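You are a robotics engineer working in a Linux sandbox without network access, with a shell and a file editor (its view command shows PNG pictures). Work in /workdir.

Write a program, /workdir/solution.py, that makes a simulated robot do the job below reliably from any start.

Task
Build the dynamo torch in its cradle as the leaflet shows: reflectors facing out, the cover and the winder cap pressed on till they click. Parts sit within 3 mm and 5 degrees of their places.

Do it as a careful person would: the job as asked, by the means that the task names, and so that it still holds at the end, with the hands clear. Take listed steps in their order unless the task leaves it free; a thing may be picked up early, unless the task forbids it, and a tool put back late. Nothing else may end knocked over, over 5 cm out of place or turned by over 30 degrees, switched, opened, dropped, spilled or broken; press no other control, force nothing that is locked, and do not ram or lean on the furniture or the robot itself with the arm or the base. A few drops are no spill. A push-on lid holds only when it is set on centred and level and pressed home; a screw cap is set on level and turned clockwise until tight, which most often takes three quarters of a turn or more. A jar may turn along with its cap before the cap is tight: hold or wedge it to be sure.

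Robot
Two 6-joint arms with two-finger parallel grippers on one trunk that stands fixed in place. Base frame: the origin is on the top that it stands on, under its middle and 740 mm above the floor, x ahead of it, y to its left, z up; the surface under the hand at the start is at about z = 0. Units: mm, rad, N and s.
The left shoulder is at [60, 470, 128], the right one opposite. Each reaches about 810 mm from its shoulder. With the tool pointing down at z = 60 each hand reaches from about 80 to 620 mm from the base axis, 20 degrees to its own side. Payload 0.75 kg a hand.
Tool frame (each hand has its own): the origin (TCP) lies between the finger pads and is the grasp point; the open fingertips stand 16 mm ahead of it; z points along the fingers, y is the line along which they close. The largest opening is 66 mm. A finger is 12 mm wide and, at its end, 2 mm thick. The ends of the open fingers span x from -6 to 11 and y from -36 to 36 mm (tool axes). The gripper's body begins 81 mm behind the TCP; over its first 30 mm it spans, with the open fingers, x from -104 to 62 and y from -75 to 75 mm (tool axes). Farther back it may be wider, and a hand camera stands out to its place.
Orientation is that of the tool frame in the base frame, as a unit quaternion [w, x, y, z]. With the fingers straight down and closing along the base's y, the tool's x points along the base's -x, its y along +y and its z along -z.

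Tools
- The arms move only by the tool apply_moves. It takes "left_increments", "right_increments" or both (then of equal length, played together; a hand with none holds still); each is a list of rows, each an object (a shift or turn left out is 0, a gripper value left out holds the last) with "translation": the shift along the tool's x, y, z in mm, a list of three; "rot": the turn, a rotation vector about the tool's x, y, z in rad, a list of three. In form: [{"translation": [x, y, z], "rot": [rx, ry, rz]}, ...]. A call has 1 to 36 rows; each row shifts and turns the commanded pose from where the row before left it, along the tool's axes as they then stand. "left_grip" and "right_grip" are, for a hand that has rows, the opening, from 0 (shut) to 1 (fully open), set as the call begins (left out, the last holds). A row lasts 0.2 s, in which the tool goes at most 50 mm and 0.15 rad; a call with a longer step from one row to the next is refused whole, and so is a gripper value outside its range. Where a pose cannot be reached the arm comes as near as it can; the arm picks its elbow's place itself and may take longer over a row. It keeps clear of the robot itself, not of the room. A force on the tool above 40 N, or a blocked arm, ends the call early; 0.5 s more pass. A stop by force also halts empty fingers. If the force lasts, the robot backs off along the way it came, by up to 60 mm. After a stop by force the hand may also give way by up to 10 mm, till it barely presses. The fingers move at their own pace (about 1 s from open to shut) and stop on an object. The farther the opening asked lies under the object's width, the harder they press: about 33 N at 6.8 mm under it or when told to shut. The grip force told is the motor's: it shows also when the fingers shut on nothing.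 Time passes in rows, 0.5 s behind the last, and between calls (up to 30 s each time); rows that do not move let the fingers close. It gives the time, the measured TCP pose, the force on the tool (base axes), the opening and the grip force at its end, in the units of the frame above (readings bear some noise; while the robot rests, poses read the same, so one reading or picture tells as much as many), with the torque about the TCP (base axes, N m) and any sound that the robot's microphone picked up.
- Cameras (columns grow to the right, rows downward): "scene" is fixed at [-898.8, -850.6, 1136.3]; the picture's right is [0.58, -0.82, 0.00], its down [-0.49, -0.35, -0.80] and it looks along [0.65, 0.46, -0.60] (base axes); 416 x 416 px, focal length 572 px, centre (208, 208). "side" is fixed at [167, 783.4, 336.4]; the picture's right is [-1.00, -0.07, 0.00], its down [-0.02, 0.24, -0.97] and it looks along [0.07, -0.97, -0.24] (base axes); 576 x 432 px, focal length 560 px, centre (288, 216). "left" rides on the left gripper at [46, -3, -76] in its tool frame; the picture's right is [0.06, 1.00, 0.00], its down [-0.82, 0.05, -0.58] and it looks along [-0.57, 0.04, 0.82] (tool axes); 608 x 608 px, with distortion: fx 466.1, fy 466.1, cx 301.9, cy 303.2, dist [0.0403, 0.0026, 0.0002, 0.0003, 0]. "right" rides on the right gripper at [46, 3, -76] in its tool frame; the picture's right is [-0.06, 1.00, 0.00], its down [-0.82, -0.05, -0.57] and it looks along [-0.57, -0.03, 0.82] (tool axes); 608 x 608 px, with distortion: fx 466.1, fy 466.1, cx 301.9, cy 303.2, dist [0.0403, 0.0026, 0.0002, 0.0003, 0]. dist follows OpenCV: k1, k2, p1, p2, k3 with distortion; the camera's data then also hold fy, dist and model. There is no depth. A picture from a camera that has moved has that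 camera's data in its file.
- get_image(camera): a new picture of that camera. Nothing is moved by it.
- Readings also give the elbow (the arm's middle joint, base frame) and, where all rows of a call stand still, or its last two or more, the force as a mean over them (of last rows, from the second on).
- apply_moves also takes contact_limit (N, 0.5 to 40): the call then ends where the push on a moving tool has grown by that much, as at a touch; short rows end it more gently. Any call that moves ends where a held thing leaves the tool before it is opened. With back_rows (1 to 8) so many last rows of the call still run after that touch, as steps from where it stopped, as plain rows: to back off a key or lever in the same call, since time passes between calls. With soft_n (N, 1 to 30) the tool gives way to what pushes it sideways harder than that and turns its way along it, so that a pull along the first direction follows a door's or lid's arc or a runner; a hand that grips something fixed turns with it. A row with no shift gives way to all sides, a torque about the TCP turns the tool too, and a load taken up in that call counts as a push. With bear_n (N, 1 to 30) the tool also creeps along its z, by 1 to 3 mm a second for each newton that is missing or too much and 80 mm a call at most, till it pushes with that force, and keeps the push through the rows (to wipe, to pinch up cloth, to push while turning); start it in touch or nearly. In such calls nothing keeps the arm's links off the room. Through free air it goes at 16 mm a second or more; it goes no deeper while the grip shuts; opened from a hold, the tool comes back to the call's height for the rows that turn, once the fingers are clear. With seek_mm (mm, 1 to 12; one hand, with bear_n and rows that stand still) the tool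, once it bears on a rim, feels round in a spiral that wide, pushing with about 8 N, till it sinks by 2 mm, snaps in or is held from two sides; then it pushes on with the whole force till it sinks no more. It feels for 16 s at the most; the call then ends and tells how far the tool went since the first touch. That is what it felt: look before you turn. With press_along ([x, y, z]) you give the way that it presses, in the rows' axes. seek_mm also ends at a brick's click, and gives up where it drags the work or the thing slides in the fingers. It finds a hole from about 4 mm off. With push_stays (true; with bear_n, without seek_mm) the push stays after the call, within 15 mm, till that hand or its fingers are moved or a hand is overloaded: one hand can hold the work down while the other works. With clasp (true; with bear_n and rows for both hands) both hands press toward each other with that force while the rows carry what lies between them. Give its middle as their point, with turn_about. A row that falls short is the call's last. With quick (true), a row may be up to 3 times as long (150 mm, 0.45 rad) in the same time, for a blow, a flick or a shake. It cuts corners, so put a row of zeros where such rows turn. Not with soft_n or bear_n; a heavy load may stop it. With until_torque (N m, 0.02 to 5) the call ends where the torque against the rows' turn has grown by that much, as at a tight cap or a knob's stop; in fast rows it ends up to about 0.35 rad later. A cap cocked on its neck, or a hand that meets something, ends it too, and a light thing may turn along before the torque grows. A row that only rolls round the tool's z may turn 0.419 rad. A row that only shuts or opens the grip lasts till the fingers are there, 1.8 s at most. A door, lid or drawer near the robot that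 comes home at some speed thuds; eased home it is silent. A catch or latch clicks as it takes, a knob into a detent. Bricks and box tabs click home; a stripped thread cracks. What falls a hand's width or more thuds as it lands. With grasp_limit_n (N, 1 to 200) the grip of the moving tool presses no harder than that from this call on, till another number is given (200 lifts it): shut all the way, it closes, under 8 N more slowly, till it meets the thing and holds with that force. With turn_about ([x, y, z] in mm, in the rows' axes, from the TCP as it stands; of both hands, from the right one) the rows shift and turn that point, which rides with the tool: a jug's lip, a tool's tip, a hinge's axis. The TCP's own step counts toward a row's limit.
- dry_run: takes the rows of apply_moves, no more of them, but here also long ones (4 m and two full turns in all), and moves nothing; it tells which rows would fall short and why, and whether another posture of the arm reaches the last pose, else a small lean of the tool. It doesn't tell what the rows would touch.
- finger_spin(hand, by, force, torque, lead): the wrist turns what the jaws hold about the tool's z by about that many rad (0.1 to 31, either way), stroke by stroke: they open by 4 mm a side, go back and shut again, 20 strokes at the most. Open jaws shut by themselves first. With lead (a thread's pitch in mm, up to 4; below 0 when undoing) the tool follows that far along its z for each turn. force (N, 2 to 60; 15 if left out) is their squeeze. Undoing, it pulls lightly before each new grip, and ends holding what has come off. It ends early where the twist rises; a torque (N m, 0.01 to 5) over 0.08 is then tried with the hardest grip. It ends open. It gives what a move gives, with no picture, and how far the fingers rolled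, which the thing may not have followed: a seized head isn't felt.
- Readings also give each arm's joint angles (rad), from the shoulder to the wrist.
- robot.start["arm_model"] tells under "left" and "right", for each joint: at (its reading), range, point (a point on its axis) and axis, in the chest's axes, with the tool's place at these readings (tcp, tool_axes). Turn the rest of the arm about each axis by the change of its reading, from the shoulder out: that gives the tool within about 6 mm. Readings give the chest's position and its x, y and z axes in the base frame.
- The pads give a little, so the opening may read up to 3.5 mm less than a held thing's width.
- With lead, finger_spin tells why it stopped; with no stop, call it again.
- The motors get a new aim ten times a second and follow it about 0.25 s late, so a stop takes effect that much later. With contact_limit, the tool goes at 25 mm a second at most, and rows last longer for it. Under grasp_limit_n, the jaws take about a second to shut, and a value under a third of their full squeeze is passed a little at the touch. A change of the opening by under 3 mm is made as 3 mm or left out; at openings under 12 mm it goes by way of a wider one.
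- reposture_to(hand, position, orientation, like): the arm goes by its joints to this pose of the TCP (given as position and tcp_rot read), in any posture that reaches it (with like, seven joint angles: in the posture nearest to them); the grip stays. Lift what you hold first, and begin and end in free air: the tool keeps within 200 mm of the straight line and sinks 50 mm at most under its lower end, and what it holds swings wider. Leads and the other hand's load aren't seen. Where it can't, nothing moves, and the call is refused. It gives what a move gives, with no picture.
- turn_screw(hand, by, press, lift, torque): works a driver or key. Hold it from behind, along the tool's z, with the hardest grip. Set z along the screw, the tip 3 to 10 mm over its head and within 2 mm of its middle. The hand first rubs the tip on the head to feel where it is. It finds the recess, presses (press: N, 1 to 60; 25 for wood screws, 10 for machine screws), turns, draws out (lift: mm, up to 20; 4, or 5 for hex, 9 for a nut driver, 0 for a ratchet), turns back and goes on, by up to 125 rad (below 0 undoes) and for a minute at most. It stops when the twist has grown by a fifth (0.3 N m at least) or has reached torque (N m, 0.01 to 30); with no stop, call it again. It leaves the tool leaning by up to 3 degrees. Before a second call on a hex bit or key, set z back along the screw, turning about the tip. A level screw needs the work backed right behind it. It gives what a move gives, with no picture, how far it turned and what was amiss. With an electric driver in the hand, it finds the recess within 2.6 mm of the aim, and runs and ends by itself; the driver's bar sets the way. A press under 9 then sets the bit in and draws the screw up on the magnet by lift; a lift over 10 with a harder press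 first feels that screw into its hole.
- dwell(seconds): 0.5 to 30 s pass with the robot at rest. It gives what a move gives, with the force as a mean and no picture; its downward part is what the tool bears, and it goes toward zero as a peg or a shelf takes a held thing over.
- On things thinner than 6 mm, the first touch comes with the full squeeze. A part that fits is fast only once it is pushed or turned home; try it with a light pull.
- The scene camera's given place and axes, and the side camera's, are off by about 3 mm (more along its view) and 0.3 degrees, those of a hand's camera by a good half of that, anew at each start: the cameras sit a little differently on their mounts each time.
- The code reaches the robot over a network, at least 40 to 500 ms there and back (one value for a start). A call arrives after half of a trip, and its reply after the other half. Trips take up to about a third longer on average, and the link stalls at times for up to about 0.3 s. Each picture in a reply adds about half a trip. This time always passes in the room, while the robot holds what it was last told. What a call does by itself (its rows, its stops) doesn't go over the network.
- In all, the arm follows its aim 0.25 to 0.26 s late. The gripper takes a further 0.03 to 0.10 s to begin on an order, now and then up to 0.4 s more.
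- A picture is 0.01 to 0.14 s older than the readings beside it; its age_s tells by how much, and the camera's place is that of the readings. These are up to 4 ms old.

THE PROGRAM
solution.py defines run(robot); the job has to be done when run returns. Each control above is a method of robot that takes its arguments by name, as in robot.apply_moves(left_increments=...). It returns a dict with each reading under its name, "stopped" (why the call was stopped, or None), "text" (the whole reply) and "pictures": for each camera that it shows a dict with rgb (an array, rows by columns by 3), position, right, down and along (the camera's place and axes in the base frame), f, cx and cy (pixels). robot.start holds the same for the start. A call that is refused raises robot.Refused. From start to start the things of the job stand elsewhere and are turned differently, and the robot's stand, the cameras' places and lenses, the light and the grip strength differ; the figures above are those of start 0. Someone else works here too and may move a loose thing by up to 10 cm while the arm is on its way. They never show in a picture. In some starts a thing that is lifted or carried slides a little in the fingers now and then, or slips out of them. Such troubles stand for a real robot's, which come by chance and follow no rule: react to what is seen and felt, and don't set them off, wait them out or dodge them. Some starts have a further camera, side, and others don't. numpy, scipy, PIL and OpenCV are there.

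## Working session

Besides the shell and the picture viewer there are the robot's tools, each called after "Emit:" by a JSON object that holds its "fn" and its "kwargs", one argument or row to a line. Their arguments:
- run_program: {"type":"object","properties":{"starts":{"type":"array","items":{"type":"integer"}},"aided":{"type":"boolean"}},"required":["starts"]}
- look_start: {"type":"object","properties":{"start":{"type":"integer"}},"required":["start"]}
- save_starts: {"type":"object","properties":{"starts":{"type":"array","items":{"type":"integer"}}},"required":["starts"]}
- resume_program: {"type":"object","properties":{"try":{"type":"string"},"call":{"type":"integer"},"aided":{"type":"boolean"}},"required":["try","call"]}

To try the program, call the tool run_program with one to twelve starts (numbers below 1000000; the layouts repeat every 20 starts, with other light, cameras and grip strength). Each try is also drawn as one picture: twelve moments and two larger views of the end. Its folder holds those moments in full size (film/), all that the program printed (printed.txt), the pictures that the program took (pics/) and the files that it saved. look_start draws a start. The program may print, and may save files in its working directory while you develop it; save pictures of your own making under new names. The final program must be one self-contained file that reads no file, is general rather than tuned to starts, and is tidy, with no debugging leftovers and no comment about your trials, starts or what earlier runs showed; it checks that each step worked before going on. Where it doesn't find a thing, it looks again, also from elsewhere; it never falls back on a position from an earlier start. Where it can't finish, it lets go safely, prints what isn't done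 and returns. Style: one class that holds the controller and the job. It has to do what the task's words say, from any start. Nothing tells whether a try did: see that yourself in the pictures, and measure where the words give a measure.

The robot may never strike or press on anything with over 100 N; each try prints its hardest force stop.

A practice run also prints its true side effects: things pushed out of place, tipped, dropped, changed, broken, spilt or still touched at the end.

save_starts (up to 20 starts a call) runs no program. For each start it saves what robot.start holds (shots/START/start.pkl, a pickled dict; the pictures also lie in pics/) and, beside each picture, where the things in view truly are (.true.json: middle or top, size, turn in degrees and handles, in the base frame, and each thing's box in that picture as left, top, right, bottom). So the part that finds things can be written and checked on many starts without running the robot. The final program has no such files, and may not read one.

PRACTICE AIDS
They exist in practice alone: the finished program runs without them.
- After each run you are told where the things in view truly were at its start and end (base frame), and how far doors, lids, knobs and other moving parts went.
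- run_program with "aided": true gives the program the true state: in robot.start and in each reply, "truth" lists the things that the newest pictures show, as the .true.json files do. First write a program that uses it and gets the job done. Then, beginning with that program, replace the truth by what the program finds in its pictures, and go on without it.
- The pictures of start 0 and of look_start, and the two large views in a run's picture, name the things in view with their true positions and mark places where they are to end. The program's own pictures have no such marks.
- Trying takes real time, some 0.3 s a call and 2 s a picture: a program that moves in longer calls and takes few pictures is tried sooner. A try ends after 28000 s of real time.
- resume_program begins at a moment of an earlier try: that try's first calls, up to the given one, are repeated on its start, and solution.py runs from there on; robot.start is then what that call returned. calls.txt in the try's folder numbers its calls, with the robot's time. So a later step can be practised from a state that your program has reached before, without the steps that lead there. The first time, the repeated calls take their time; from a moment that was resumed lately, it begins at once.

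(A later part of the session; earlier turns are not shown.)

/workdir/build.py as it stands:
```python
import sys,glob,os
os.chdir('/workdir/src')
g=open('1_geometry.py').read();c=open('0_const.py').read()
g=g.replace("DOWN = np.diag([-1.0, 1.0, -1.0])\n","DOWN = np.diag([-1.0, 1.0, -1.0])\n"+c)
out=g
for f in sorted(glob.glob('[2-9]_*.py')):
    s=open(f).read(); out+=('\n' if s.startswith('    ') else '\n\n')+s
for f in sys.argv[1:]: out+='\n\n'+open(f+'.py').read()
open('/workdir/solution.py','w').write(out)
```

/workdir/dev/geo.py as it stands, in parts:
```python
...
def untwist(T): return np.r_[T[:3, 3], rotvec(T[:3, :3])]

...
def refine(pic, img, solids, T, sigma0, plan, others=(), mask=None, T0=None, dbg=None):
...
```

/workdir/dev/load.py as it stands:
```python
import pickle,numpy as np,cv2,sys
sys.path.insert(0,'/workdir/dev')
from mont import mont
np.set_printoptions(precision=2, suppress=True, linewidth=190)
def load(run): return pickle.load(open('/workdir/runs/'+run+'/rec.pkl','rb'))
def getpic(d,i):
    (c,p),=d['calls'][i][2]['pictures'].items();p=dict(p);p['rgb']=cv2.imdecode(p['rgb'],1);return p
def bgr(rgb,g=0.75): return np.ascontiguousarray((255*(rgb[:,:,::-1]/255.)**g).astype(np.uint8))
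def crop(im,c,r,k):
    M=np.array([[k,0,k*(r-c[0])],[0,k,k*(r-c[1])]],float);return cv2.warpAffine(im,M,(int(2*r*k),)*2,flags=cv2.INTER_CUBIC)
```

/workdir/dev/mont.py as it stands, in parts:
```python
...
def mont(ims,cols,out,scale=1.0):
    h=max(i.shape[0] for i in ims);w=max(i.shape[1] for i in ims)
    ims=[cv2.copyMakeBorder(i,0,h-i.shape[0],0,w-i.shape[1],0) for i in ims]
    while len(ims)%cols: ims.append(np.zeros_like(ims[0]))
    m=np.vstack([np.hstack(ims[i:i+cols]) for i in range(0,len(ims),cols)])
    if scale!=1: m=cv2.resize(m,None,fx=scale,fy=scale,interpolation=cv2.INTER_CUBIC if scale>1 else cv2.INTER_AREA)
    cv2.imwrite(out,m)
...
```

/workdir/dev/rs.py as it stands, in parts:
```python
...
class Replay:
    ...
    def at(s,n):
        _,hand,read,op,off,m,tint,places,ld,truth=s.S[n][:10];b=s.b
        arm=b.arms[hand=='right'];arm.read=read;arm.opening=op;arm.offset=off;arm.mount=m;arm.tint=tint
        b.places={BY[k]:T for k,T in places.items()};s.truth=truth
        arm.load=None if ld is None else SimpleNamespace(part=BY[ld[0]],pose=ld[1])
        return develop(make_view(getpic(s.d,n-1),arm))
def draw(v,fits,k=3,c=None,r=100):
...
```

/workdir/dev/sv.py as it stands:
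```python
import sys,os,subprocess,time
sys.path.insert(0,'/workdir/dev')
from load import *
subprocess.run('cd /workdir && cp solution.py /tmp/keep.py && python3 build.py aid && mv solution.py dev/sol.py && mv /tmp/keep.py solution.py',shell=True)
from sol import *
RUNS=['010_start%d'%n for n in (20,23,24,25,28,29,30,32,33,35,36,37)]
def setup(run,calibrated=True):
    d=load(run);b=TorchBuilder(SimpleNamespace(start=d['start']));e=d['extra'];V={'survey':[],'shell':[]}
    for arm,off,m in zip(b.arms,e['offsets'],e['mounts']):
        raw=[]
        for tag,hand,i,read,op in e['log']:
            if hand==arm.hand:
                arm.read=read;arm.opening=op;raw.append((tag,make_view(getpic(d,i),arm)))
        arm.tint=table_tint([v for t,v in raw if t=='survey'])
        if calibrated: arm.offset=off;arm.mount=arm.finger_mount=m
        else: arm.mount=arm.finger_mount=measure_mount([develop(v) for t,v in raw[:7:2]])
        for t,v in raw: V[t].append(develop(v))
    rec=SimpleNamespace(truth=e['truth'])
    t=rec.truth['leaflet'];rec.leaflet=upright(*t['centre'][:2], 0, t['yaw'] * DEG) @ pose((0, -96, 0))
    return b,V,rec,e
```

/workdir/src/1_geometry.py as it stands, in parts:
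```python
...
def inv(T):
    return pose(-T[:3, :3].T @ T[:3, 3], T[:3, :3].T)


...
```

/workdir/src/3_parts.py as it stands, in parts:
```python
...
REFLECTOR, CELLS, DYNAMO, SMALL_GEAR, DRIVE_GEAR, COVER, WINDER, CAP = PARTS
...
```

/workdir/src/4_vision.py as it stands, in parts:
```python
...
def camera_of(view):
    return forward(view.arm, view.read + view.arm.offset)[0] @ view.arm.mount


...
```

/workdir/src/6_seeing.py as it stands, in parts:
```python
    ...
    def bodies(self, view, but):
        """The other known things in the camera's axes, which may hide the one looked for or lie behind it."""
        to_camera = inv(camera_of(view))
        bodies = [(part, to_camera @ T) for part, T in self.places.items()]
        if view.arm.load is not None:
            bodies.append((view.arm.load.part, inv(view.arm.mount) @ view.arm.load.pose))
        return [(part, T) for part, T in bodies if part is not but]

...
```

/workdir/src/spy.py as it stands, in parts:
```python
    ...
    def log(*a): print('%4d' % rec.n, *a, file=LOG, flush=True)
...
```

```bash
cd /workdir; cat > dev/st3.py <<'E'
import sys,glob,re,numpy as np
for f in sorted(sum([glob.glob('/workdir/runs/'+a+'/log.txt') for a in sys.argv[1:]],[])):
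    seq=[];
    for l in open(f):
        if '== plan' in l: seq.append([l.split('plan ')[1][:4],[]])
        if 'load fit' in l:
            m=re.findall(r'\[([^\]]*)\]',l);seq[-1][1].append(np.r_[np.array(m[0].split(),float),np.array(m[1].split(),float)])
    print(f.split('/')[-2][4:],' '.join('%s %+.1f/%+.1f/%.0f'%(n,v[-1][0]-v[0][0],v[-1][2]-v[0][2],abs(v[-1][4])) for n,v in seq if len(v)>1))
E
python3 dev/st3.py '012_*' '013_*' '020_*' '021_*'
```

```text
start100 refl +0.2/-0.2/0 cell -0.2/-0.3/1 dyna +0.2/-0.7/1 smal +0.1/-0.6/1 driv +0.4/-0.6/2 cove +0.1/+0.0/0 wind +0.4/-0.6/1 wind +0.4/-0.8/0
start102 refl +0.3/-0.3/0 cell +0.5/-2.2/2 dyna +0.2/-0.7/1 smal +0.2/-0.2/1 driv +0.2/+5.9/0 cove +0.4/-0.2/0
start103 refl +0.3/-0.9/0 cell +0.3/-1.9/1 dyna -0.1/+0.2/1 smal +0.0/-0.3/0 driv +0.1/-0.3/1 cove +0.3/-0.2/0 wind +0.2/-0.2/2 wind +0.3/-0.7/0
start105 refl +0.1/-0.1/0 cell +0.1/-1.0/0 dyna +0.2/-0.7/1 smal +0.1/-0.4/0 driv +0.2/-0.4/1 cove -0.1/+0.1/0 cove -0.3/-0.3/0 wind +0.1/-0.2/1 wind +0.2/-0.4/0 wind +0.0/-0.1/0 wind +0.2/-0.5/2
start106 refl -0.1/+0.2/1 refl +0.4/+1.7/0 cell +0.1/-0.9/0 dyna +0.1/-0.4/1 smal +0.2/+1.4/0 driv -0.1/+0.8/1 cove +0.3/+3.8/1 wind +0.3/-0.1/2 wind +0.2/-0.3/0
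start107 refl +0.3/-0.7/0 cell +0.4/-2.0/1 dyna +0.0/+2.0/1 smal +0.2/-0.2/0 driv -0.0/+0.1/1 cove +0.9/-0.1/0 wind -0.0/+0.2/0 wind +0.3/-0.5/0
start108 refl +0.3/-0.5/0 cell +0.2/-1.5/2 dyna +0.2/-0.7/1 smal +0.2/-0.4/1 driv +0.1/-0.3/1 cove -0.1/+0.2/0 cove -0.3/-0.3/0 wind +0.3/-0.6/0 wind +0.4/-0.9/0
start109 refl +0.6/-1.7/0 cell -0.1/-0.3/0 dyna -0.1/-0.5/1 smal +0.1/-0.1/1 driv +0.3/-1.9/2 cove -0.1/+5.6/0 wind +0.1/-0.1/0 wind +0.1/+0.1/1 wind +0.4/-0.9/0
start110 refl +0.1/-0.2/11 refl +0.4/-0.9/0 cell +0.2/-1.1/2 dyna +0.1/-0.1/12 dyna +0.2/-0.4/1 smal -0.1/-0.0/0 driv +0.1/-0.3/1 driv +0.1/-0.5/1 cove +0.0/+0.0/0 cove -0.3/-0.7/0 wind +0.0/+0.1/2 wind +0.9/-2.1/0 wind +0.5/-1.0/0
start111 refl +0.3/-0.8/0 cell -0.0/-0.6/0 dyna +0.0/-0.1/1 smal -0.1/-0.2/1 driv +0.4/-1.1/2 cove +0.6/-0.3/0 wind -0.3/+0.4/0 wind +0.1/-0.4/1 wind +0.4/+2.1/1
start112 refl +0.3/-1.0/0 cell +0.2/-1.6/1 dyna +0.3/-0.8/1 smal +0.0/-0.1/1 driv -0.0/+4.5/2 cove -0.2/+0.3/1 cove -0.3/+4.1/0 wind +0.9/-1.3/1 wind +0.2/-0.5/1
start113 refl +0.3/-0.8/0 cell +0.6/-2.1/2 dyna +0.3/-0.8/2 smal -0.2/+0.2/0 driv -0.1/+1.6/1 cove +0.1/-0.2/0 wind +0.5/-0.5/2 wind +0.4/-0.9/0
start114 refl +0.9/+2.1/0 cell -0.1/-0.3/0 dyna +0.3/-0.8/1 smal +0.2/-0.6/1 driv -0.1/+0.0/11 driv +0.4/+3.7/0 cove -0.1/+0.2/0 cove +0.1/-0.0/0 cove -0.1/+4.6/0 wind +0.2/-0.4/0 wind +0.8/-1.1/0 wind +0.5/-1.1/1
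start115 refl +0.3/-0.4/0 cell -0.1/+0.3/1 cell +0.4/-1.8/1 dyna +0.3/+1.3/2 smal +0.2/-0.5/1 driv +0.3/-0.5/2 cove +0.3/-0.6/0 wind +0.2/-0.3/0 wind +0.4/-0.8/0
start116 refl +0.3/-0.4/0
start117 refl +0.1/-0.1/0 cell +0.3/-2.0/2 dyna +0.3/-0.9/1 smal +0.1/-0.6/0 driv -0.0/-0.3/0 cove +0.1/-0.1/1 cove +0.3/-0.3/0 wind +0.2/-0.4/0 wind -0.0/+0.1/25 wind +0.2/-0.5/1
start118 refl +0.2/-0.3/0 cell +0.3/-1.0/1 dyna -0.1/-0.3/2 smal +0.1/-0.3/1 driv -0.0/+0.2/12 driv -0.2/+1.0/1 cove +0.1/-0.4/1 wind +0.2/-0.2/2 wind +0.5/-1.0/0
start119 refl +0.3/-0.3/0 cell +0.5/-2.2/2 dyna +0.2/-0.9/2 smal -0.2/+0.3/2 driv +0.4/-1.4/3 driv -0.1/+0.6/0 cove -0.0/+0.0/0 cove -0.3/-0.2/0 wind +0.5/+0.2/0 wind +0.6/-1.2/0
start120 refl +0.2/-0.3/0 cell -0.0/-0.7/0 dyna +0.4/-0.9/1 smal -0.1/-0.3/1 driv +0.0/-0.1/1 cove +0.0/+0.1/0 wind +0.1/-0.2/0 wind +0.3/-0.6/1
start121 refl +0.3/-0.8/1 cell +0.0/-0.8/0 dyna +0.3/-0.8/2 smal +0.2/-0.5/1 driv +0.0/-0.1/0 cove +1.1/-0.8/1 wind +0.5/-0.7/1 wind +0.1/+0.0/0
start123 refl +0.7/-1.9/0 cell +0.2/-1.2/0 dyna +0.2/-0.8/2 smal +0.1/-0.4/1 driv +0.5/+1.3/1 cove +0.3/-0.4/0 wind +0.6/-1.2/0 wind +0.5/-1.0/0
start124 refl +0.3/-0.4/0 cell +0.0/+0.0/12 cell +0.0/-0.6/1 dyna -0.1/-0.6/1 smal +0.1/-0.3/1 smal +0.0/-0.2/0 driv +0.0/-0.4/0 driv +0.1/+0.0/3 cove -0.1/-0.3/0 wind -0.0/-0.1/1 wind +0.1/-0.2/10 wind +0.2/-0.4/0
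start125 refl +0.1/-0.1/0 cell +0.1/-1.1/0 dyna +0.2/-0.5/1 smal -0.0/-0.2/0 driv +0.0/-0.1/0 cove -0.1/+0.2/0 cove -0.4/-0.3/0 wind +0.1/-0.2/0 wind +0.1/-0.2/0 wind -0.0/-0.0/0 wind +0.5/-1.0/0
start126 refl +0.0/+0.1/0 refl +0.4/-0.9/0 cell +0.3/-1.3/0 dyna +0.2/-0.9/2 smal +0.1/-0.3/1 driv -0.1/-0.6/1 cove +0.7/-0.2/1 wind +1.2/-1.8/2 wind +0.3/-0.8/0
start127 refl +0.3/-0.8/0 cell +0.1/-0.9/0 dyna -0.2/+1.1/1 smal +0.1/-0.7/0 driv +0.1/-0.4/1 cove +0.8/-0.0/0 wind +0.2/-0.4/0 wind +0.3/-0.7/0
start128 refl +0.3/-0.5/0 cell +0.3/+2.1/1 dyna +0.3/-1.4/2 smal +0.2/-0.4/1 driv +0.1/-0.0/1 cove +0.3/+0.2/0 cove -0.1/-0.3/0 wind +0.3/-0.6/0 wind +0.4/-0.6/1
start129 refl +0.3/-0.4/1 cell +0.0/-0.6/0 dyna -0.1/+0.2/1 smal +0.2/-0.5/0 driv +0.1/+0.4/1 cove +0.1/-0.3/0 wind -0.1/+0.2/0 wind +0.8/-1.0/2 wind +0.4/-0.8/0
start130 refl +0.0/+0.0/11 refl +0.6/+1.4/0 cell +0.1/+1.1/1 dyna +0.0/+0.0/12 dyna +0.2/-0.7/1 smal +0.1/-0.7/1 driv +0.1/-0.1/1 driv +0.1/-0.5/1 cove +0.0/-0.0/0 cove -0.0/-0.4/0 wind +0.1/-0.2/0 wind +0.0/+0.2/0 wind +0.1/-0.4/0
start132 refl +0.3/-0.7/0 cell -0.0/-0.8/0 dyna +0.2/-0.5/1 smal +0.1/-0.1/2 driv +0.1/-0.3/1 cove -0.1/-0.1/0 cove +0.3/-0.3/0 wind +0.6/-1.1/1 wind +0.3/-0.6/0
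start135 refl -1.9/-0.6/1 cell -0.0/+0.1/1 cell +0.2/-1.0/0 dyna -0.0/-0.2/2 smal +0.1/-0.5/0 driv +0.1/+0.3/0 cove +0.2/-0.3/0 wind +0.1/-0.2/0 wind +0.2/-0.4/0
start137 refl +0.0/+0.0/0 cell +0.3/-1.9/1 dyna -0.0/-0.0/13 dyna +0.2/-0.8/1 smal +0.1/-0.6/0 driv -0.0/-0.1/0 cove -0.2/-0.0/0 cove +0.4/-0.3/0 wind +0.2/-0.4/0 wind +0.8/-1.6/39 wind +0.2/-0.4/0
start138 refl +0.4/-0.9/0 cell +0.4/-1.8/1 dyna +0.3/-0.4/2 smal +0.0/-0.3/0 driv -0.1/+0.3/12 driv +0.1/+0.0/0 cove +0.2/-0.9/1 wind +0.7/-1.3/1 wind +0.5/-1.1/1
start242 refl +0.2/-0.1/0 cell +0.0/-0.8/0 dyna +0.1/-0.6/1 smal +0.0/+0.0/1 driv +0.1/-0.3/0 cove +0.7/-0.2/0 wind -0.0/-0.1/0 wind +0.3/-0.3/1 wind +0.1/-0.3/0
start256 refl +0.3/-0.4/0 cell +0.0/-0.0/19 cell +0.5/-2.1/2 dyna +0.1/-1.2/1 smal +0.4/-0.1/1 driv +0.1/-0.3/1 cove -0.2/-0.1/0 cove -0.4/-0.3/0 wind +0.1/-0.1/0 wind +0.0/-0.2/0 wind +0.0/+0.0/0 wind +0.3/-0.7/0
start351 refl +0.3/-0.6/0 cell +0.3/-1.4/0 dyna +0.0/-0.2/2 smal +0.1/-0.5/0 driv -0.0/+0.3/1 cove +0.5/-0.1/0 wind +0.2/-0.4/0 wind -0.1/+0.3/0
start464 refl +0.5/-0.8/0 cell +0.1/-0.2/12 cell +0.5/-1.7/0 dyna +0.1/-1.6/1 smal +0.4/-0.8/1 smal -0.1/-0.2/0 driv +0.0/-0.6/0 driv +0.1/-0.2/1 cove -0.1/-0.4/0 wind +0.3/+0.2/1 wind +0.1/-0.2/10 wind +0.1/-0.1/1
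```

```bash
cd /workdir; grep -A12 'plan cover' runs/012_start109/log.txt | cut -c1-150; echo; grep -A10 'plan drive' runs/012_start102/log.txt | cut -c1-150; echo; grep -A22 'plan refl' runs/021_start135/log.txt | cut -c1-170; echo; grep -A24 -m1 'plan winder' runs/021_start137/log.txt | cut -c1-170
```

```text
 272 == plan cover right gap 44 
 275 locate cover True suits 0.94 fit 0.86 n 201 [ 7.51 -1.39 -0.27  4.81] [ 466.17 -278.28   -0.27] 20 T [462.0, -277.0, 13.0] y20.0 t0
 275 == plan cover right gap 43 
 278 locate cover True suits 0.93 fit 0.97 n 149 [-0.62 -0.4   0.91 -0.02] [ 465.72 -278.87    0.65] 20 T [462.0, -277.0, 13.0] y20.0 t0
 280 locate cover True suits 0.88 fit 0.95 n 147 [-0.4  -0.1   0.41 -0.01] [ 465.38 -279.1     1.06] 20 T [462.0, -277.0, 13.0] y20.0 t0
 287    load fit 0.86 n 111 [ 2.3  -0.01 21.72] [ 0.01 -0.51 -0.2 ] open 55.0
 291    load fit 0.58 n 76 [ 2.28 -0.02 21.97] [ 0.   -0.08  0.07] open 55.0
 291    seat fit 0.00 n 0 [0. 0. 0.]
 305    lower [0. 0.] from [-1.07  1.07 26.88] to [0.15 0.67 6.55] 
 306    load fit 0.82 n 100 [ 2.24  0.03 27.33] [-0.13  0.06  0.08] open 55.0
 311       heard snap
 312    press True 6 sank 1.1 F [0.3, 0.5, 16.9]
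 318    seated cover fit 0.90 n 134 [ 0.04 -0.08 -0.48  0.49 -0.26 -0.04] T [348.0, 13.0, 35.0] y-84.0 t0
 318 == plan winder left gap 27 [220.  60.]
 323 locate winder True suits 0.97 fit 0.78 n 147 [-0.97  4.23  0.01  6.57] [229.8  106.     0.01] 82 T [220.0, 83.0, 13.0] y82.0 t0

 218 == plan drive gear right gap 21 
 223 locate drive gear True suits 0.96 fit 0.73 n 183 [-0.87 -1.38  0.08 36.  ] [ 287.33 -114.38    0.08] 36 T [280.0, -115.0, 15.0] y-143.0 t0
 223 == plan drive gear right gap 29 
 226 locate drive gear True suits 0.97 fit 0.80 n 173 [-0.23 -0.31  0.02  0.  ] [ 287.33 -114.77    0.1 ] 36 T [280.0, -115.0, 15.0] y-143.0 t0
 228 locate drive gear True suits 0.98 fit 0.70 n 165 [-0.19 -0.31  0.07  0.  ] [ 287.36 -115.13    0.17] 36 T [280.0, -115.0, 15.0] y-143.0 t0
 234    load fit 0.58 n 63 [ 1.67 -0.07 30.34] [-0.01  0.13  0.05] open 6.8
 237    load fit 0.51 n 63 [ 1.96 -0.1  36.56] [-0.    0.6   0.07] open 6.8
 237    seat fit 0.68 n 225 [0.   0.33 0.1 ]
 246    lower [0. 0.] from [-0.57  0.03 10.83] to [-0.84  0.53 -1.65] 
 247    load fit 0.47 n 52 [ 1.92 -0.04 36.28] [-0.01  0.22  0.11] open 6.8
 254    seated drive gear fit 0.73 n 148 [-1.74  1.31 -0.3   0.49 -0.04 -0.21] T [206.0, 14.0, 52.0] y87.0 t0
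 254 == plan cover right gap 13 
 257 locate cover True suits 0.96 fit 1.00 n 208 [ 1.76  0.21  0.52 -0.82] [ 404.6  -207.2     0.52] -151 T [396.0, -210.0, 13.0] y-151.0 t0

  84 == plan reflector block right gap 11 hold 0 lean 0 
  87 locate reflector block True suits 0.75 fit 0.94 n 245 [-0.18  0.11 -0.32  0.02] [ 370.16 -182.71   -0.05] 49 T [370.0, -183.0, 13.0] y49.0 t0
  89 locate reflector block True suits 0.73 fit 0.96 n 281 [-0.02  0.08 -0.17 -0.01] [ 370.08 -182.67   -0.22] 49 T [370.0, -183.0, 13.0] y49.0 t0
  95    load fit 0.94 n 217 [ 2.02 -0.04 26.19] [ 0.02 -0.58  0.1 ] open 43.3
  98    load fit 0.93 n 214 [ 2.08 -0.04 26.02] [ 0.03 -0.63  0.14] open 43.3
  98    seat fit 0.68 n 781 [ 0.77 -0.22 -0.04]
 106    lower [0. 0.] from [ 0.51 -0.31 12.3 ] to [ 0.11 -0.61  0.33] 
 107    load fit 0.87 n 198 [ 2.19 -0.04 25.96] [ 0.06 -0.42  0.12] open 43.3
 114    seated reflector block fit 0.42 n 107 [-0.13 -0.66  0.23  0.22  0.32  0.19] T [283.0, -101.0, 29.0] y-101.0 t0 False
 120    load fit 0.91 n 199 [ 0.3  -0.04 25.46] [ 0.1  -1.17  0.02] open 43.3
 123    load fit 0.91 n 199 [ 0.21 -0.07 25.64] [ 0.16 -1.16  0.07] open 43.3
 123    seat fit 0.65 n 736 [ 0.88 -0.23 -0.05]
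 130    lower [0. 0.] from [-0.48  0.31 13.89] to [-0.21 -0.27  0.3 ] 
 131    load fit 0.83 n 181 [ 0.17 -0.05 25.63] [ 0.18 -1.26  0.09] open 43.3
 138    seated reflector block fit 0.79 n 234 [-0.46  0.29  0.79  1.17  3.62  0.47] T [283.0, -102.0, 29.0] y-101.0 t0 True
 143 locate cell pack True suits 0.84 fit 0.79 n 148 [0.23 0.4  0.46 4.28] [325.96 122.95   0.46] 154 T [326.0, 123.0, 11.0] y154.0 t0
 143 == plan cell pack left gap 18 hold 0 lean 0 [300.  40.]
 146 locate cell pack True suits 0.77 fit 0.73 n 93 [-0.89  0.66  0.74 -0.03] [326.48 121.97   1.2 ] 154 T [326.0, 123.0, 11.0] y154.0 t0
 148 locate cell pack True suits 0.78 fit 0.78 n 118 [ 0.41 -0.17 -0.32 -0.02] [326.18 122.31   0.88] 154 T [326.0, 123.0, 11.0] y154.0 t0
 154    load fit 0.80 n 90 [ 2.46  0.06 27.42] [ 0.03  0.92 -0.17] open 33.0
 157    load fit 0.80 n 90 [ 2.42  0.03 27.57] [ 0.1   0.89 -0.1 ] open 33.0
 161    lower [0 0] from [ 0.34 -0.1   4.74] to [-0.05  0.44  1.04] 
 167 locate cell pack True suits 0.84 fit 0.81 n 138 [0.34 0.54 0.65 0.52] [300.18  40.99   0.65] 1 T [300.0, 40.0, 11.0] y0.0 t0

 340 == plan winder left gap 18 hold 0 lean 0 
 345 locate winder True suits 0.88 fit 0.69 n 163 [-0.38 -0.66  0.88  0.27] [ 97.19 -82.55  -0.4 ] 53 T [90.0, -102.0, 13.0] y53.0 t0
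 347 locate winder True suits 0.87 fit 0.69 n 155 [-0.03 -0.15 -1.19  0.07] [ 97.28 -82.66  -1.6 ] 53 T [90.0, -102.0, 13.0] y53.0 t0
 353    load fit 0.72 n 151 [ 0.69  0.15 16.66] [ -0.11  -0.01 178.97] open 18.1
 357    load fit 0.77 n 150 [ 0.82  0.06 16.45] [  0.3    0.2  178.89] open 18.1
 357    seat fit 0.97 n 180 [0.37 0.47 0.11]
 369    lower [0. 0.] from [-0.8  -0.41 13.97] to [1.36 0.25 0.29] 
 370    load fit 0.79 n 134 [ 0.88 -0.03 16.28] [  0.39   0.13 178.82] open 18.1
 377    seated winder fit 0.83 n 171 [ 1.71  0.56  0.5   0.79 -1.65 -0.41] T [240.0, 80.0, 62.0] y-77.0 t1 True
 380 locate winder cap True suits 0.95 fit 0.96 n 51 [ 0.18 -0.81 -0.11  0.  ] [58.64 49.54 -0.11] 0 T [66.0, 48.0, 6.0] y90.0 t0
 380 == plan winder cap left gap 18 hold 0 lean 35 [100.  80.]
 383 locate winder cap True suits 0.92 fit 0.89 n 48 [ 2.13 -0.67 -1.07  0.  ] [60.78 48.87 -1.18] 0 T [66.0, 48.0, 6.0] y90.0 t0
 385 locate winder cap True suits 0.91 fit 0.83 n 52 [-0.17  0.18 -0.02  0.  ] [60.61 49.04 -1.2 ] 0 T [66.0, 48.0, 6.0] y90.0 t0
 391    load fit 0.96 n 24 [ 4.19 -0.   20.1 ] [-0.   37.32  0.  ] open 14.3
 394    load fit 1.00 n 24 [ 4.96 -0.01 18.55] [-0.01 38.78  0.  ] open 14.3
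 398    lower [0 0] from [ 0.01 -0.14  3.  ] to [ 0.79 -0.92 -0.09] 
 404 locate winder cap True suits 0.94 fit 0.93 n 42 [ 4.28 -0.34  0.15  0.  ] [98.59 84.93  0.15] 120 T [105.0, 83.0, 6.0] y1.0 t0
 404 == plan winder cap left gap 18 hold 0 lean 0 
 407 locate winder cap True suits 0.95 fit 0.89 n 47 [-2.21  0.5  -0.03 -0.  ] [99.25 82.76  0.12] 120 T [105.0, 83.0, 6.0] y1.0 t0
 409 locate winder cap True suits 0.94 fit 0.87 n 54 [ 0.3  -0.39 -0.3  -0.  ] [99.45 83.21 -0.18] 120 T [105.0, 83.0, 6.0] y1.0 t0
 415    load fit 0.83 n 20 [ 2.95  0.02 18.88] [0.   0.35 0.  ] open 14.6
 419    load fit 0.79 n 19 [ 3.06  0.04 18.69] [0.   0.27 0.  ] open 14.6
 419    seat fit 0.85 n 46 [-1.26 -1.11 -0.08]
 425    lower [0. 0.] from [-0.22 -0.5   9.28] to [-0.92 -0.37  0.47] 
 426    load fit 0.96 n 23 [ 3.14  0.06 18.46] [-0.    0.14  0.  ] open 14.6
```

```bash
cd /workdir; cat > dev/st4.py <<'E'
import sys,glob,re,numpy as np
for f in sorted(sum([glob.glob('/workdir/runs/'+a+'/log.txt') for a in sys.argv[1:]],[])):
    out=[]
    for l in open(f):
        if 'lower' in l: h=np.array(re.findall(r'\[([^\]]*)\]',l)[-1].split(),float)[2]
        if 'load fit' in l: z=np.array(re.findall(r'\[([^\]]*)\]',l)[0].split(),float)[2]
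        if 'seated' in l: out.append('%4.1f(%4.1f)'%(h,z))
    print(f.split('/')[-2][4:],' '.join(out))
E
python3 dev/st4.py '019_*' '020_*' '021_*'; ls -la runs/021_start135 runs/012_start109; cat src/rec.py
```

```text
start122  0.2(25.5)  0.7(24.1) -0.6(21.2) -1.1(21.9) -1.4(31.0)  1.2(23.0)  0.5(17.9)  0.9(17.8)
start131  0.0(24.9)  1.0(26.1) -0.5(20.7)  0.5(21.0) -1.3(29.3)  0.2(24.0)  0.3(18.1)  0.2(18.2)
start133 -0.4(25.7)  0.9(25.4) -0.4(21.2)  1.0(20.9) -1.4(29.1)  0.2(23.4)  2.2(16.7)  0.2(18.4)
start134 -0.1(25.8)  0.8(26.6) -0.5(20.8)  0.9(21.8) -1.0(30.7)  0.5(21.6)  0.4(18.9)  0.6(19.1)
start136  0.1(23.3)  0.3(25.8) -0.9(20.8)  0.2(21.4) -2.2(30.6)  0.4(22.7) -0.0(15.3) -0.7(17.6)
start139 -0.5(24.5)  0.6(24.9) -0.7(20.9)  0.1(21.1) -1.6(29.2)  0.7(24.0)  0.1(18.7)  0.5(17.7)
start120  0.1(26.2)  1.0(25.9) -0.2(20.4)  2.0(17.0) -0.9(31.0)  0.6(24.7)  0.1(18.3)  0.6(18.9)
start121 -0.2(26.5)  0.6(26.3) -0.7(21.2)  0.1(20.2) -1.8(30.4)  0.2(23.5)  0.4(18.2)  0.1(17.6)
start123 -0.3(23.8)  0.5(25.0) -0.7(21.3) -0.1(20.4)  0.4(32.1)  0.0(23.5) -0.1(18.7)  0.3(19.0)
start124 -0.0(25.1)  0.2(25.5) -0.9(22.2)  1.6(19.7) -0.9(28.8)  0.7(24.0) -0.4(19.4)  0.3(15.1)
start125  0.0(25.8)  0.4(25.6)  1.0(19.0)  0.4(21.3) -1.3(30.5)  0.7(23.7) -0.2(15.9)  0.1(18.0)
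start126  0.1(26.0)  1.0(25.9) -0.3(20.6)  1.0(19.3) -0.6(29.8)  0.9(22.6)  1.8(17.4)  0.8(17.3)
start127 -0.0(26.5)  0.7(27.6)  0.1(20.6)  0.7(21.2) -2.0(30.1)  0.8(23.1)  0.7(17.5)  0.7(15.2)
start128  0.2(25.2)  1.7(28.4) -0.5(20.5)  0.8(20.1) -1.8(31.0)  0.7(24.4)  0.1(17.8)  0.3(18.1)
start129  0.0(25.7)  0.4(27.4)  0.1(19.5)  0.9(18.7) -0.3(29.8)  0.6(24.4)  1.5(18.2)  0.8(17.7)
start130  0.3(27.3)  1.1(28.1) -0.4(20.5)  0.4(21.0) -2.2(30.6)  1.1(22.7) -0.1(19.9)  0.8(18.8)
start132  0.0(25.6)  0.9(27.2) -0.3(20.9)  2.1(21.7) -1.3(30.4)  1.0(23.9) -0.4(18.9)  0.6(19.3)
start135  0.3(26.0)  0.3(25.6)  0.5(26.0) -0.5(20.6)  0.5(20.9) -1.2(30.5)  0.4(24.0)  0.1(18.9)  0.3(18.4)
start137  0.1(25.9)  0.7(25.0) -0.5(20.9)  0.3(21.6) -1.4(30.4)  0.8(23.9)  0.3(16.3)  0.5(18.5)
start138 -0.3(24.6)  1.0(24.9)  0.1(20.4)  0.8(21.4) -1.2(31.5)  1.0(24.1)  0.6(17.0)  0.1(17.4)
start242  0.5(26.1)  0.9(26.5) -0.3(21.0) -0.9(22.5) -1.7(30.5)  0.9(23.1)  2.2(16.9)  1.1(18.8)
start256 -0.2(24.0)  0.6(25.6) -0.2(19.5)  1.0(19.7) -1.9(30.9)  0.7(24.1) -0.1(18.3)  0.2(17.8)
start351  0.1(26.5)  1.2(25.0)  0.1(19.8) -1.2(21.5) -0.1(30.6)  0.6(24.6)  0.2(17.5)  1.3(17.9)
start464 -0.4(25.2)  1.0(24.9) -0.8(19.6)  1.2(18.6) -2.6(30.0)  0.8(23.2)  1.3(17.6)  0.4(18.0)
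runs/012_start109:
total 1076
drwxr-xr-x  2 agent agent   4096 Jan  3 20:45 .
drwxr-xr-x 76 agent agent   4096 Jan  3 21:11 ..
-rw-r--r--  1 agent agent  10188 Jan  1  1970 calls.txt
-rw-r--r--  1 agent agent 979823 Jan  1  1970 film.png
-rw-r--r--  1 agent agent   9961 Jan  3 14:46 log.txt
-rw-r--r--  1 agent agent     81 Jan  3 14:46 printed.txt
-rw-r--r--  1 agent agent  80049 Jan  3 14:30 solution.py

runs/021_start135:
total 44156
drwxr-xr-x  4 agent agent     4096 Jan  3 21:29 .
drwxr-xr-x 76 agent agent     4096 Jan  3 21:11 ..
-rw-r--r--  1 agent agent     9644 Jan  1  1970 calls.txt
drwxr-xr-x  2 agent agent     4096 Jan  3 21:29 film
-rw-r--r--  1 agent agent   979441 Jan  1  1970 film.png
-rw-r--r--  1 agent agent     9612 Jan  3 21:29 log.txt
drwxr-xr-x  2 agent agent    12288 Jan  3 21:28 pics
-rw-r--r--  1 agent agent       44 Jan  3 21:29 printed.txt
-rw-r--r--  1 agent agent 44092911 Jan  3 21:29 rec.pkl
-rw-r--r--  1 agent agent    84432 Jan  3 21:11 solution.py

import pickle, time, traceback
np.set_printoptions(precision=2, suppress=True, linewidth=190)
class Rec:
    def __init__(s, robot):
        s.r = robot; s.start = robot.start; s.Refused = robot.Refused; s.calls = []; s.n = 0; s.truth = {}
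        s.note(robot.start)
    def note(s, r):
        for t in r.get('truth', None) or []:
            s.truth[t['name']] = t
    def __getattr__(s, name):
        f = getattr(s.r, name)
        def call(**kw):
            s.n += 1
            try: r = f(**kw)
            except s.Refused as e:
                s.calls.append((name, kw, str(e))); print('   REFUSED', name, e); raise
            s.note(r)
            k = dict(r); k['pictures'] = {c: {a: (cv2.imencode('.png', b)[1] if a == 'rgb' else b) for a, b in p.items()} for c, p in r.get('pictures', {}).items()}
            s.calls.append((name, kw, k))
            if r.get('stopped'): print('   STOPPED', s.n, name, r['stopped'])
            return r
        return call
    def save(s, extra=None): pickle.dump(dict(start=s.start, calls=s.calls, extra=extra), open('rec.pkl', 'wb'))
```

```bash
cd /workdir; ls pics | head -50; ls runs/020_start120/pics | head -40; cat dev/rs.py; cat dev/q1.py; python3 -c "
import numpy as np
from scipy.spatial import cKDTree
t=cKDTree(np.zeros((0,2)));print(t.query(np.zeros((3,4,2)),distance_upper_bound=200)[0].shape, t.query(np.zeros((0,2)))[0])"
```

```text
m_hand.png
m_scene.png
m_side.png
t.png
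t2.png
000_left.json
000_left.png
000_right.json
000_right.png
000_scene.json
000_scene.png
000_side.json
000_side.png
006_left.json
006_left.png
009_left.json
009_left.png
013_left.json
013_left.png
017_left.json
017_left.png
020_left.json
020_left.png
024_left.json
024_left.png
028_left.json
028_left.png
034_right.json
034_right.png
038_right.json
038_right.png
042_right.json
042_right.png
046_right.json
046_right.png
049_right.json
049_right.png
053_right.json
053_right.png
057_right.json
057_right.png
061_right.json
061_right.png
065_right.json
065_right.png
from sv import *
BY={p.name:p for p in [SHELL]+PARTS}
class Replay:
    def __init__(s,run):
        s.d=load(run);s.b=TorchBuilder(SimpleNamespace(start=s.d['start']));s.S={e[0]:e for e in s.d['extra']}
        s.log=open('/workdir/runs/'+run+'/log.txt').read().split('\n')
    def at(s,n):
        _,hand,read,op,off,m,tint,places,ld,truth=s.S[n][:10];b=s.b
        arm=b.arms[hand=='right'];arm.read=read;arm.opening=op;arm.offset=off;arm.mount=m;arm.tint=tint
        b.places={BY[k]:T for k,T in places.items()};s.truth=truth
        arm.load=None if ld is None else SimpleNamespace(part=BY[ld[0]],pose=ld[1])
        return develop(make_view(getpic(s.d,n-1),arm))
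def draw(v,fits,k=3,c=None,r=100):
    im=bgr(v.rgb,.8)
    c=np.array(c if c is not None else project(v,fits[0].pose[:3,3]));im=crop(im,c,r,k)
    for f in fits:
        if not f.fit: continue
        for p,g in zip(project(v,apply(f.pose,f.edges.points)),f.good):
            q=(p-c+r)*k;cv2.circle(im,(int(q[0]*16),int(q[1]*16)),16,(0,255,0) if g else (255,0,255),-1,cv2.LINE_AA,4)
    return im
from load import *
d=load(sys.argv[1]);ims=[]
for n in map(int,sys.argv[2:]):
    im=bgr(getpic(d,n-1)['rgb'],.8);cv2.putText(im,str(n),(5,600),0,.7,(0,255,255),2);ims.append(im)
mont(ims,3,'/workdir/pics/t.png',0.85 if len(ims)>6 else 1)
(3, 4) []
```

```bash
cd /workdir; cat > dev/lf.py <<'E'
import cv2,glob,numpy as np
best=[]
for f in glob.glob('/workdir/runs/02[01]_*/pics/0[0-8]*_[lr]*.png'):
    im=cv2.imread(f); g=im.astype(float)
    # many dark text pixels on bright paper
    gr=cv2.cvtColor(im,cv2.COLOR_BGR2GRAY); bg=cv2.medianBlur(gr,21)
    best.append((((bg>150)&(gr<bg*0.7)).sum(),f))
best.sort(reverse=True);print(best[:6])
ims=[cv2.imread(f) for _,f in best[:4]]
cv2.imwrite('/workdir/pics/t.png',np.vstack([np.hstack(ims[:2]),np.hstack(ims[2:])]))
E
python3 dev/lf.py
```

```text
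[(np.int64(8168), '/workdir/runs/021_start132/pics/000_left.png'), (np.int64(7435), '/workdir/runs/021_start130/pics/000_left.png'), (np.int64(6925), '/workdir/runs/020_start120/pics/000_left.png'), (np.int64(6704), '/workdir/runs/021_start137/pics/013_left.png'), (np.int64(5831), '/workdir/runs/020_start127/pics/000_right.png'), (np.int64(5483), '/workdir/runs/021_start132/pics/013_left.png')]
```

View /workdir/pics/t.png

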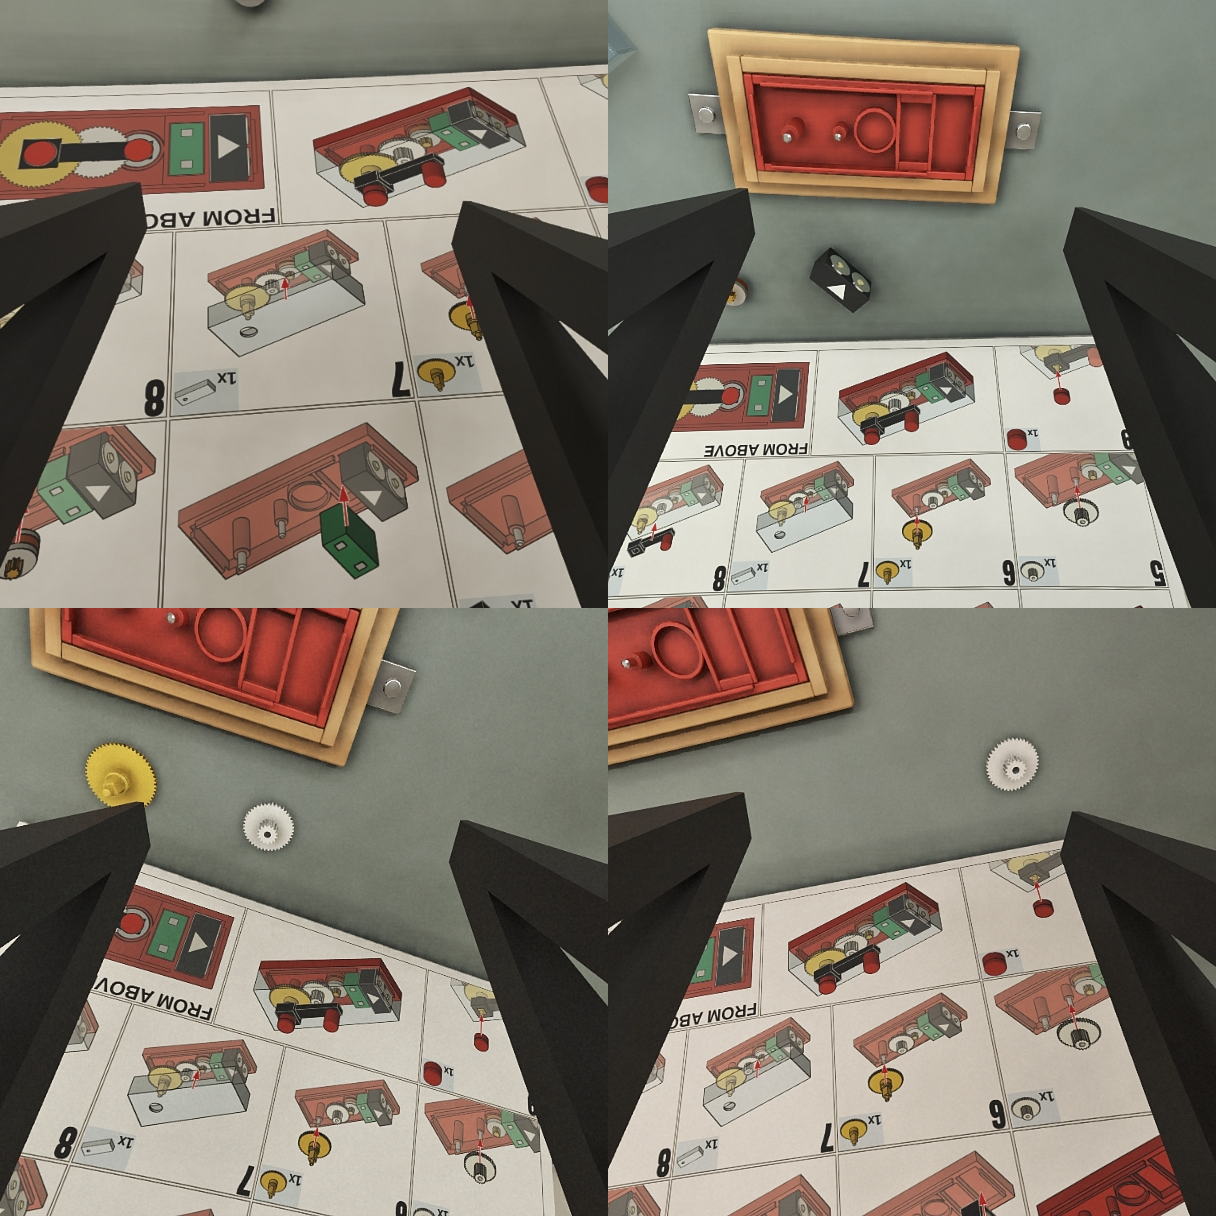

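```bash
cd /workdir/dev; cat sv.py; cat > t1.py <<'E'
from rs import *
R=Replay('021_start135');ims=[]
for n in (114,138):
    v=R.at(n);b=R.b;part=REFLECTOR
    seat=inv(camera_of(v))@b.places[part]
    for reaches in ((12,7,4,2.5),(7,4,2.5)):
        fit=refine(v,part,seat,(2,2,2,.03,.03,.05),b.bodies(v,part),reaches)
        print(n,fit.fit,fit.count,untwist(inv(seat)@fit.pose))
        ims.append(draw(v,[fit],k=2,r=130))
mont(ims,2,'/workdir/pics/t.png',1)
E
python3 t1.py
```

```text
import sys,os,subprocess,time
sys.path.insert(0,'/workdir/dev')
from load import *
subprocess.run('cd /workdir && cp solution.py /tmp/keep.py && python3 build.py aid && mv solution.py dev/sol.py && mv /tmp/keep.py solution.py',shell=True)
from sol import *
RUNS=['010_start%d'%n for n in (20,23,24,25,28,29,30,32,33,35,36,37)]
def setup(run,calibrated=True):
    d=load(run);b=TorchBuilder(SimpleNamespace(start=d['start']));e=d['extra'];V={'survey':[],'shell':[]}
    for arm,off,m in zip(b.arms,e['offsets'],e['mounts']):
        raw=[]
        for tag,hand,i,read,op in e['log']:
            if hand==arm.hand:
                arm.read=read;arm.opening=op;raw.append((tag,make_view(getpic(d,i),arm)))
        arm.tint=table_tint([v for t,v in raw if t=='survey'])
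        if calibrated: arm.offset=off;arm.mount=arm.finger_mount=m
        else: arm.mount=arm.finger_mount=measure_mount([develop(v) for t,v in raw[:7:2]])
        for t,v in raw: V[t].append(develop(v))
    rec=SimpleNamespace(truth=e['truth'])
    t=rec.truth['leaflet'];rec.leaflet=upright(*t['centre'][:2], 0, t['yaw'] * DEG) @ pose((0, -96, 0))
    return b,V,rec,e
114 0.4196078431372549 107 [ 0.06 -1.12  0.42  0.    0.    0.  ]
114 0.4196078431372549 107 [ 0.06 -1.12  0.41  0.    0.    0.  ]
138 0.785234899328859 234 [0.05 0.38 1.09 0.02 0.06 0.01]
138 0.416988416988417 108 [ 0.34 -0.14  0.47 -0.    0.    0.  ]
```

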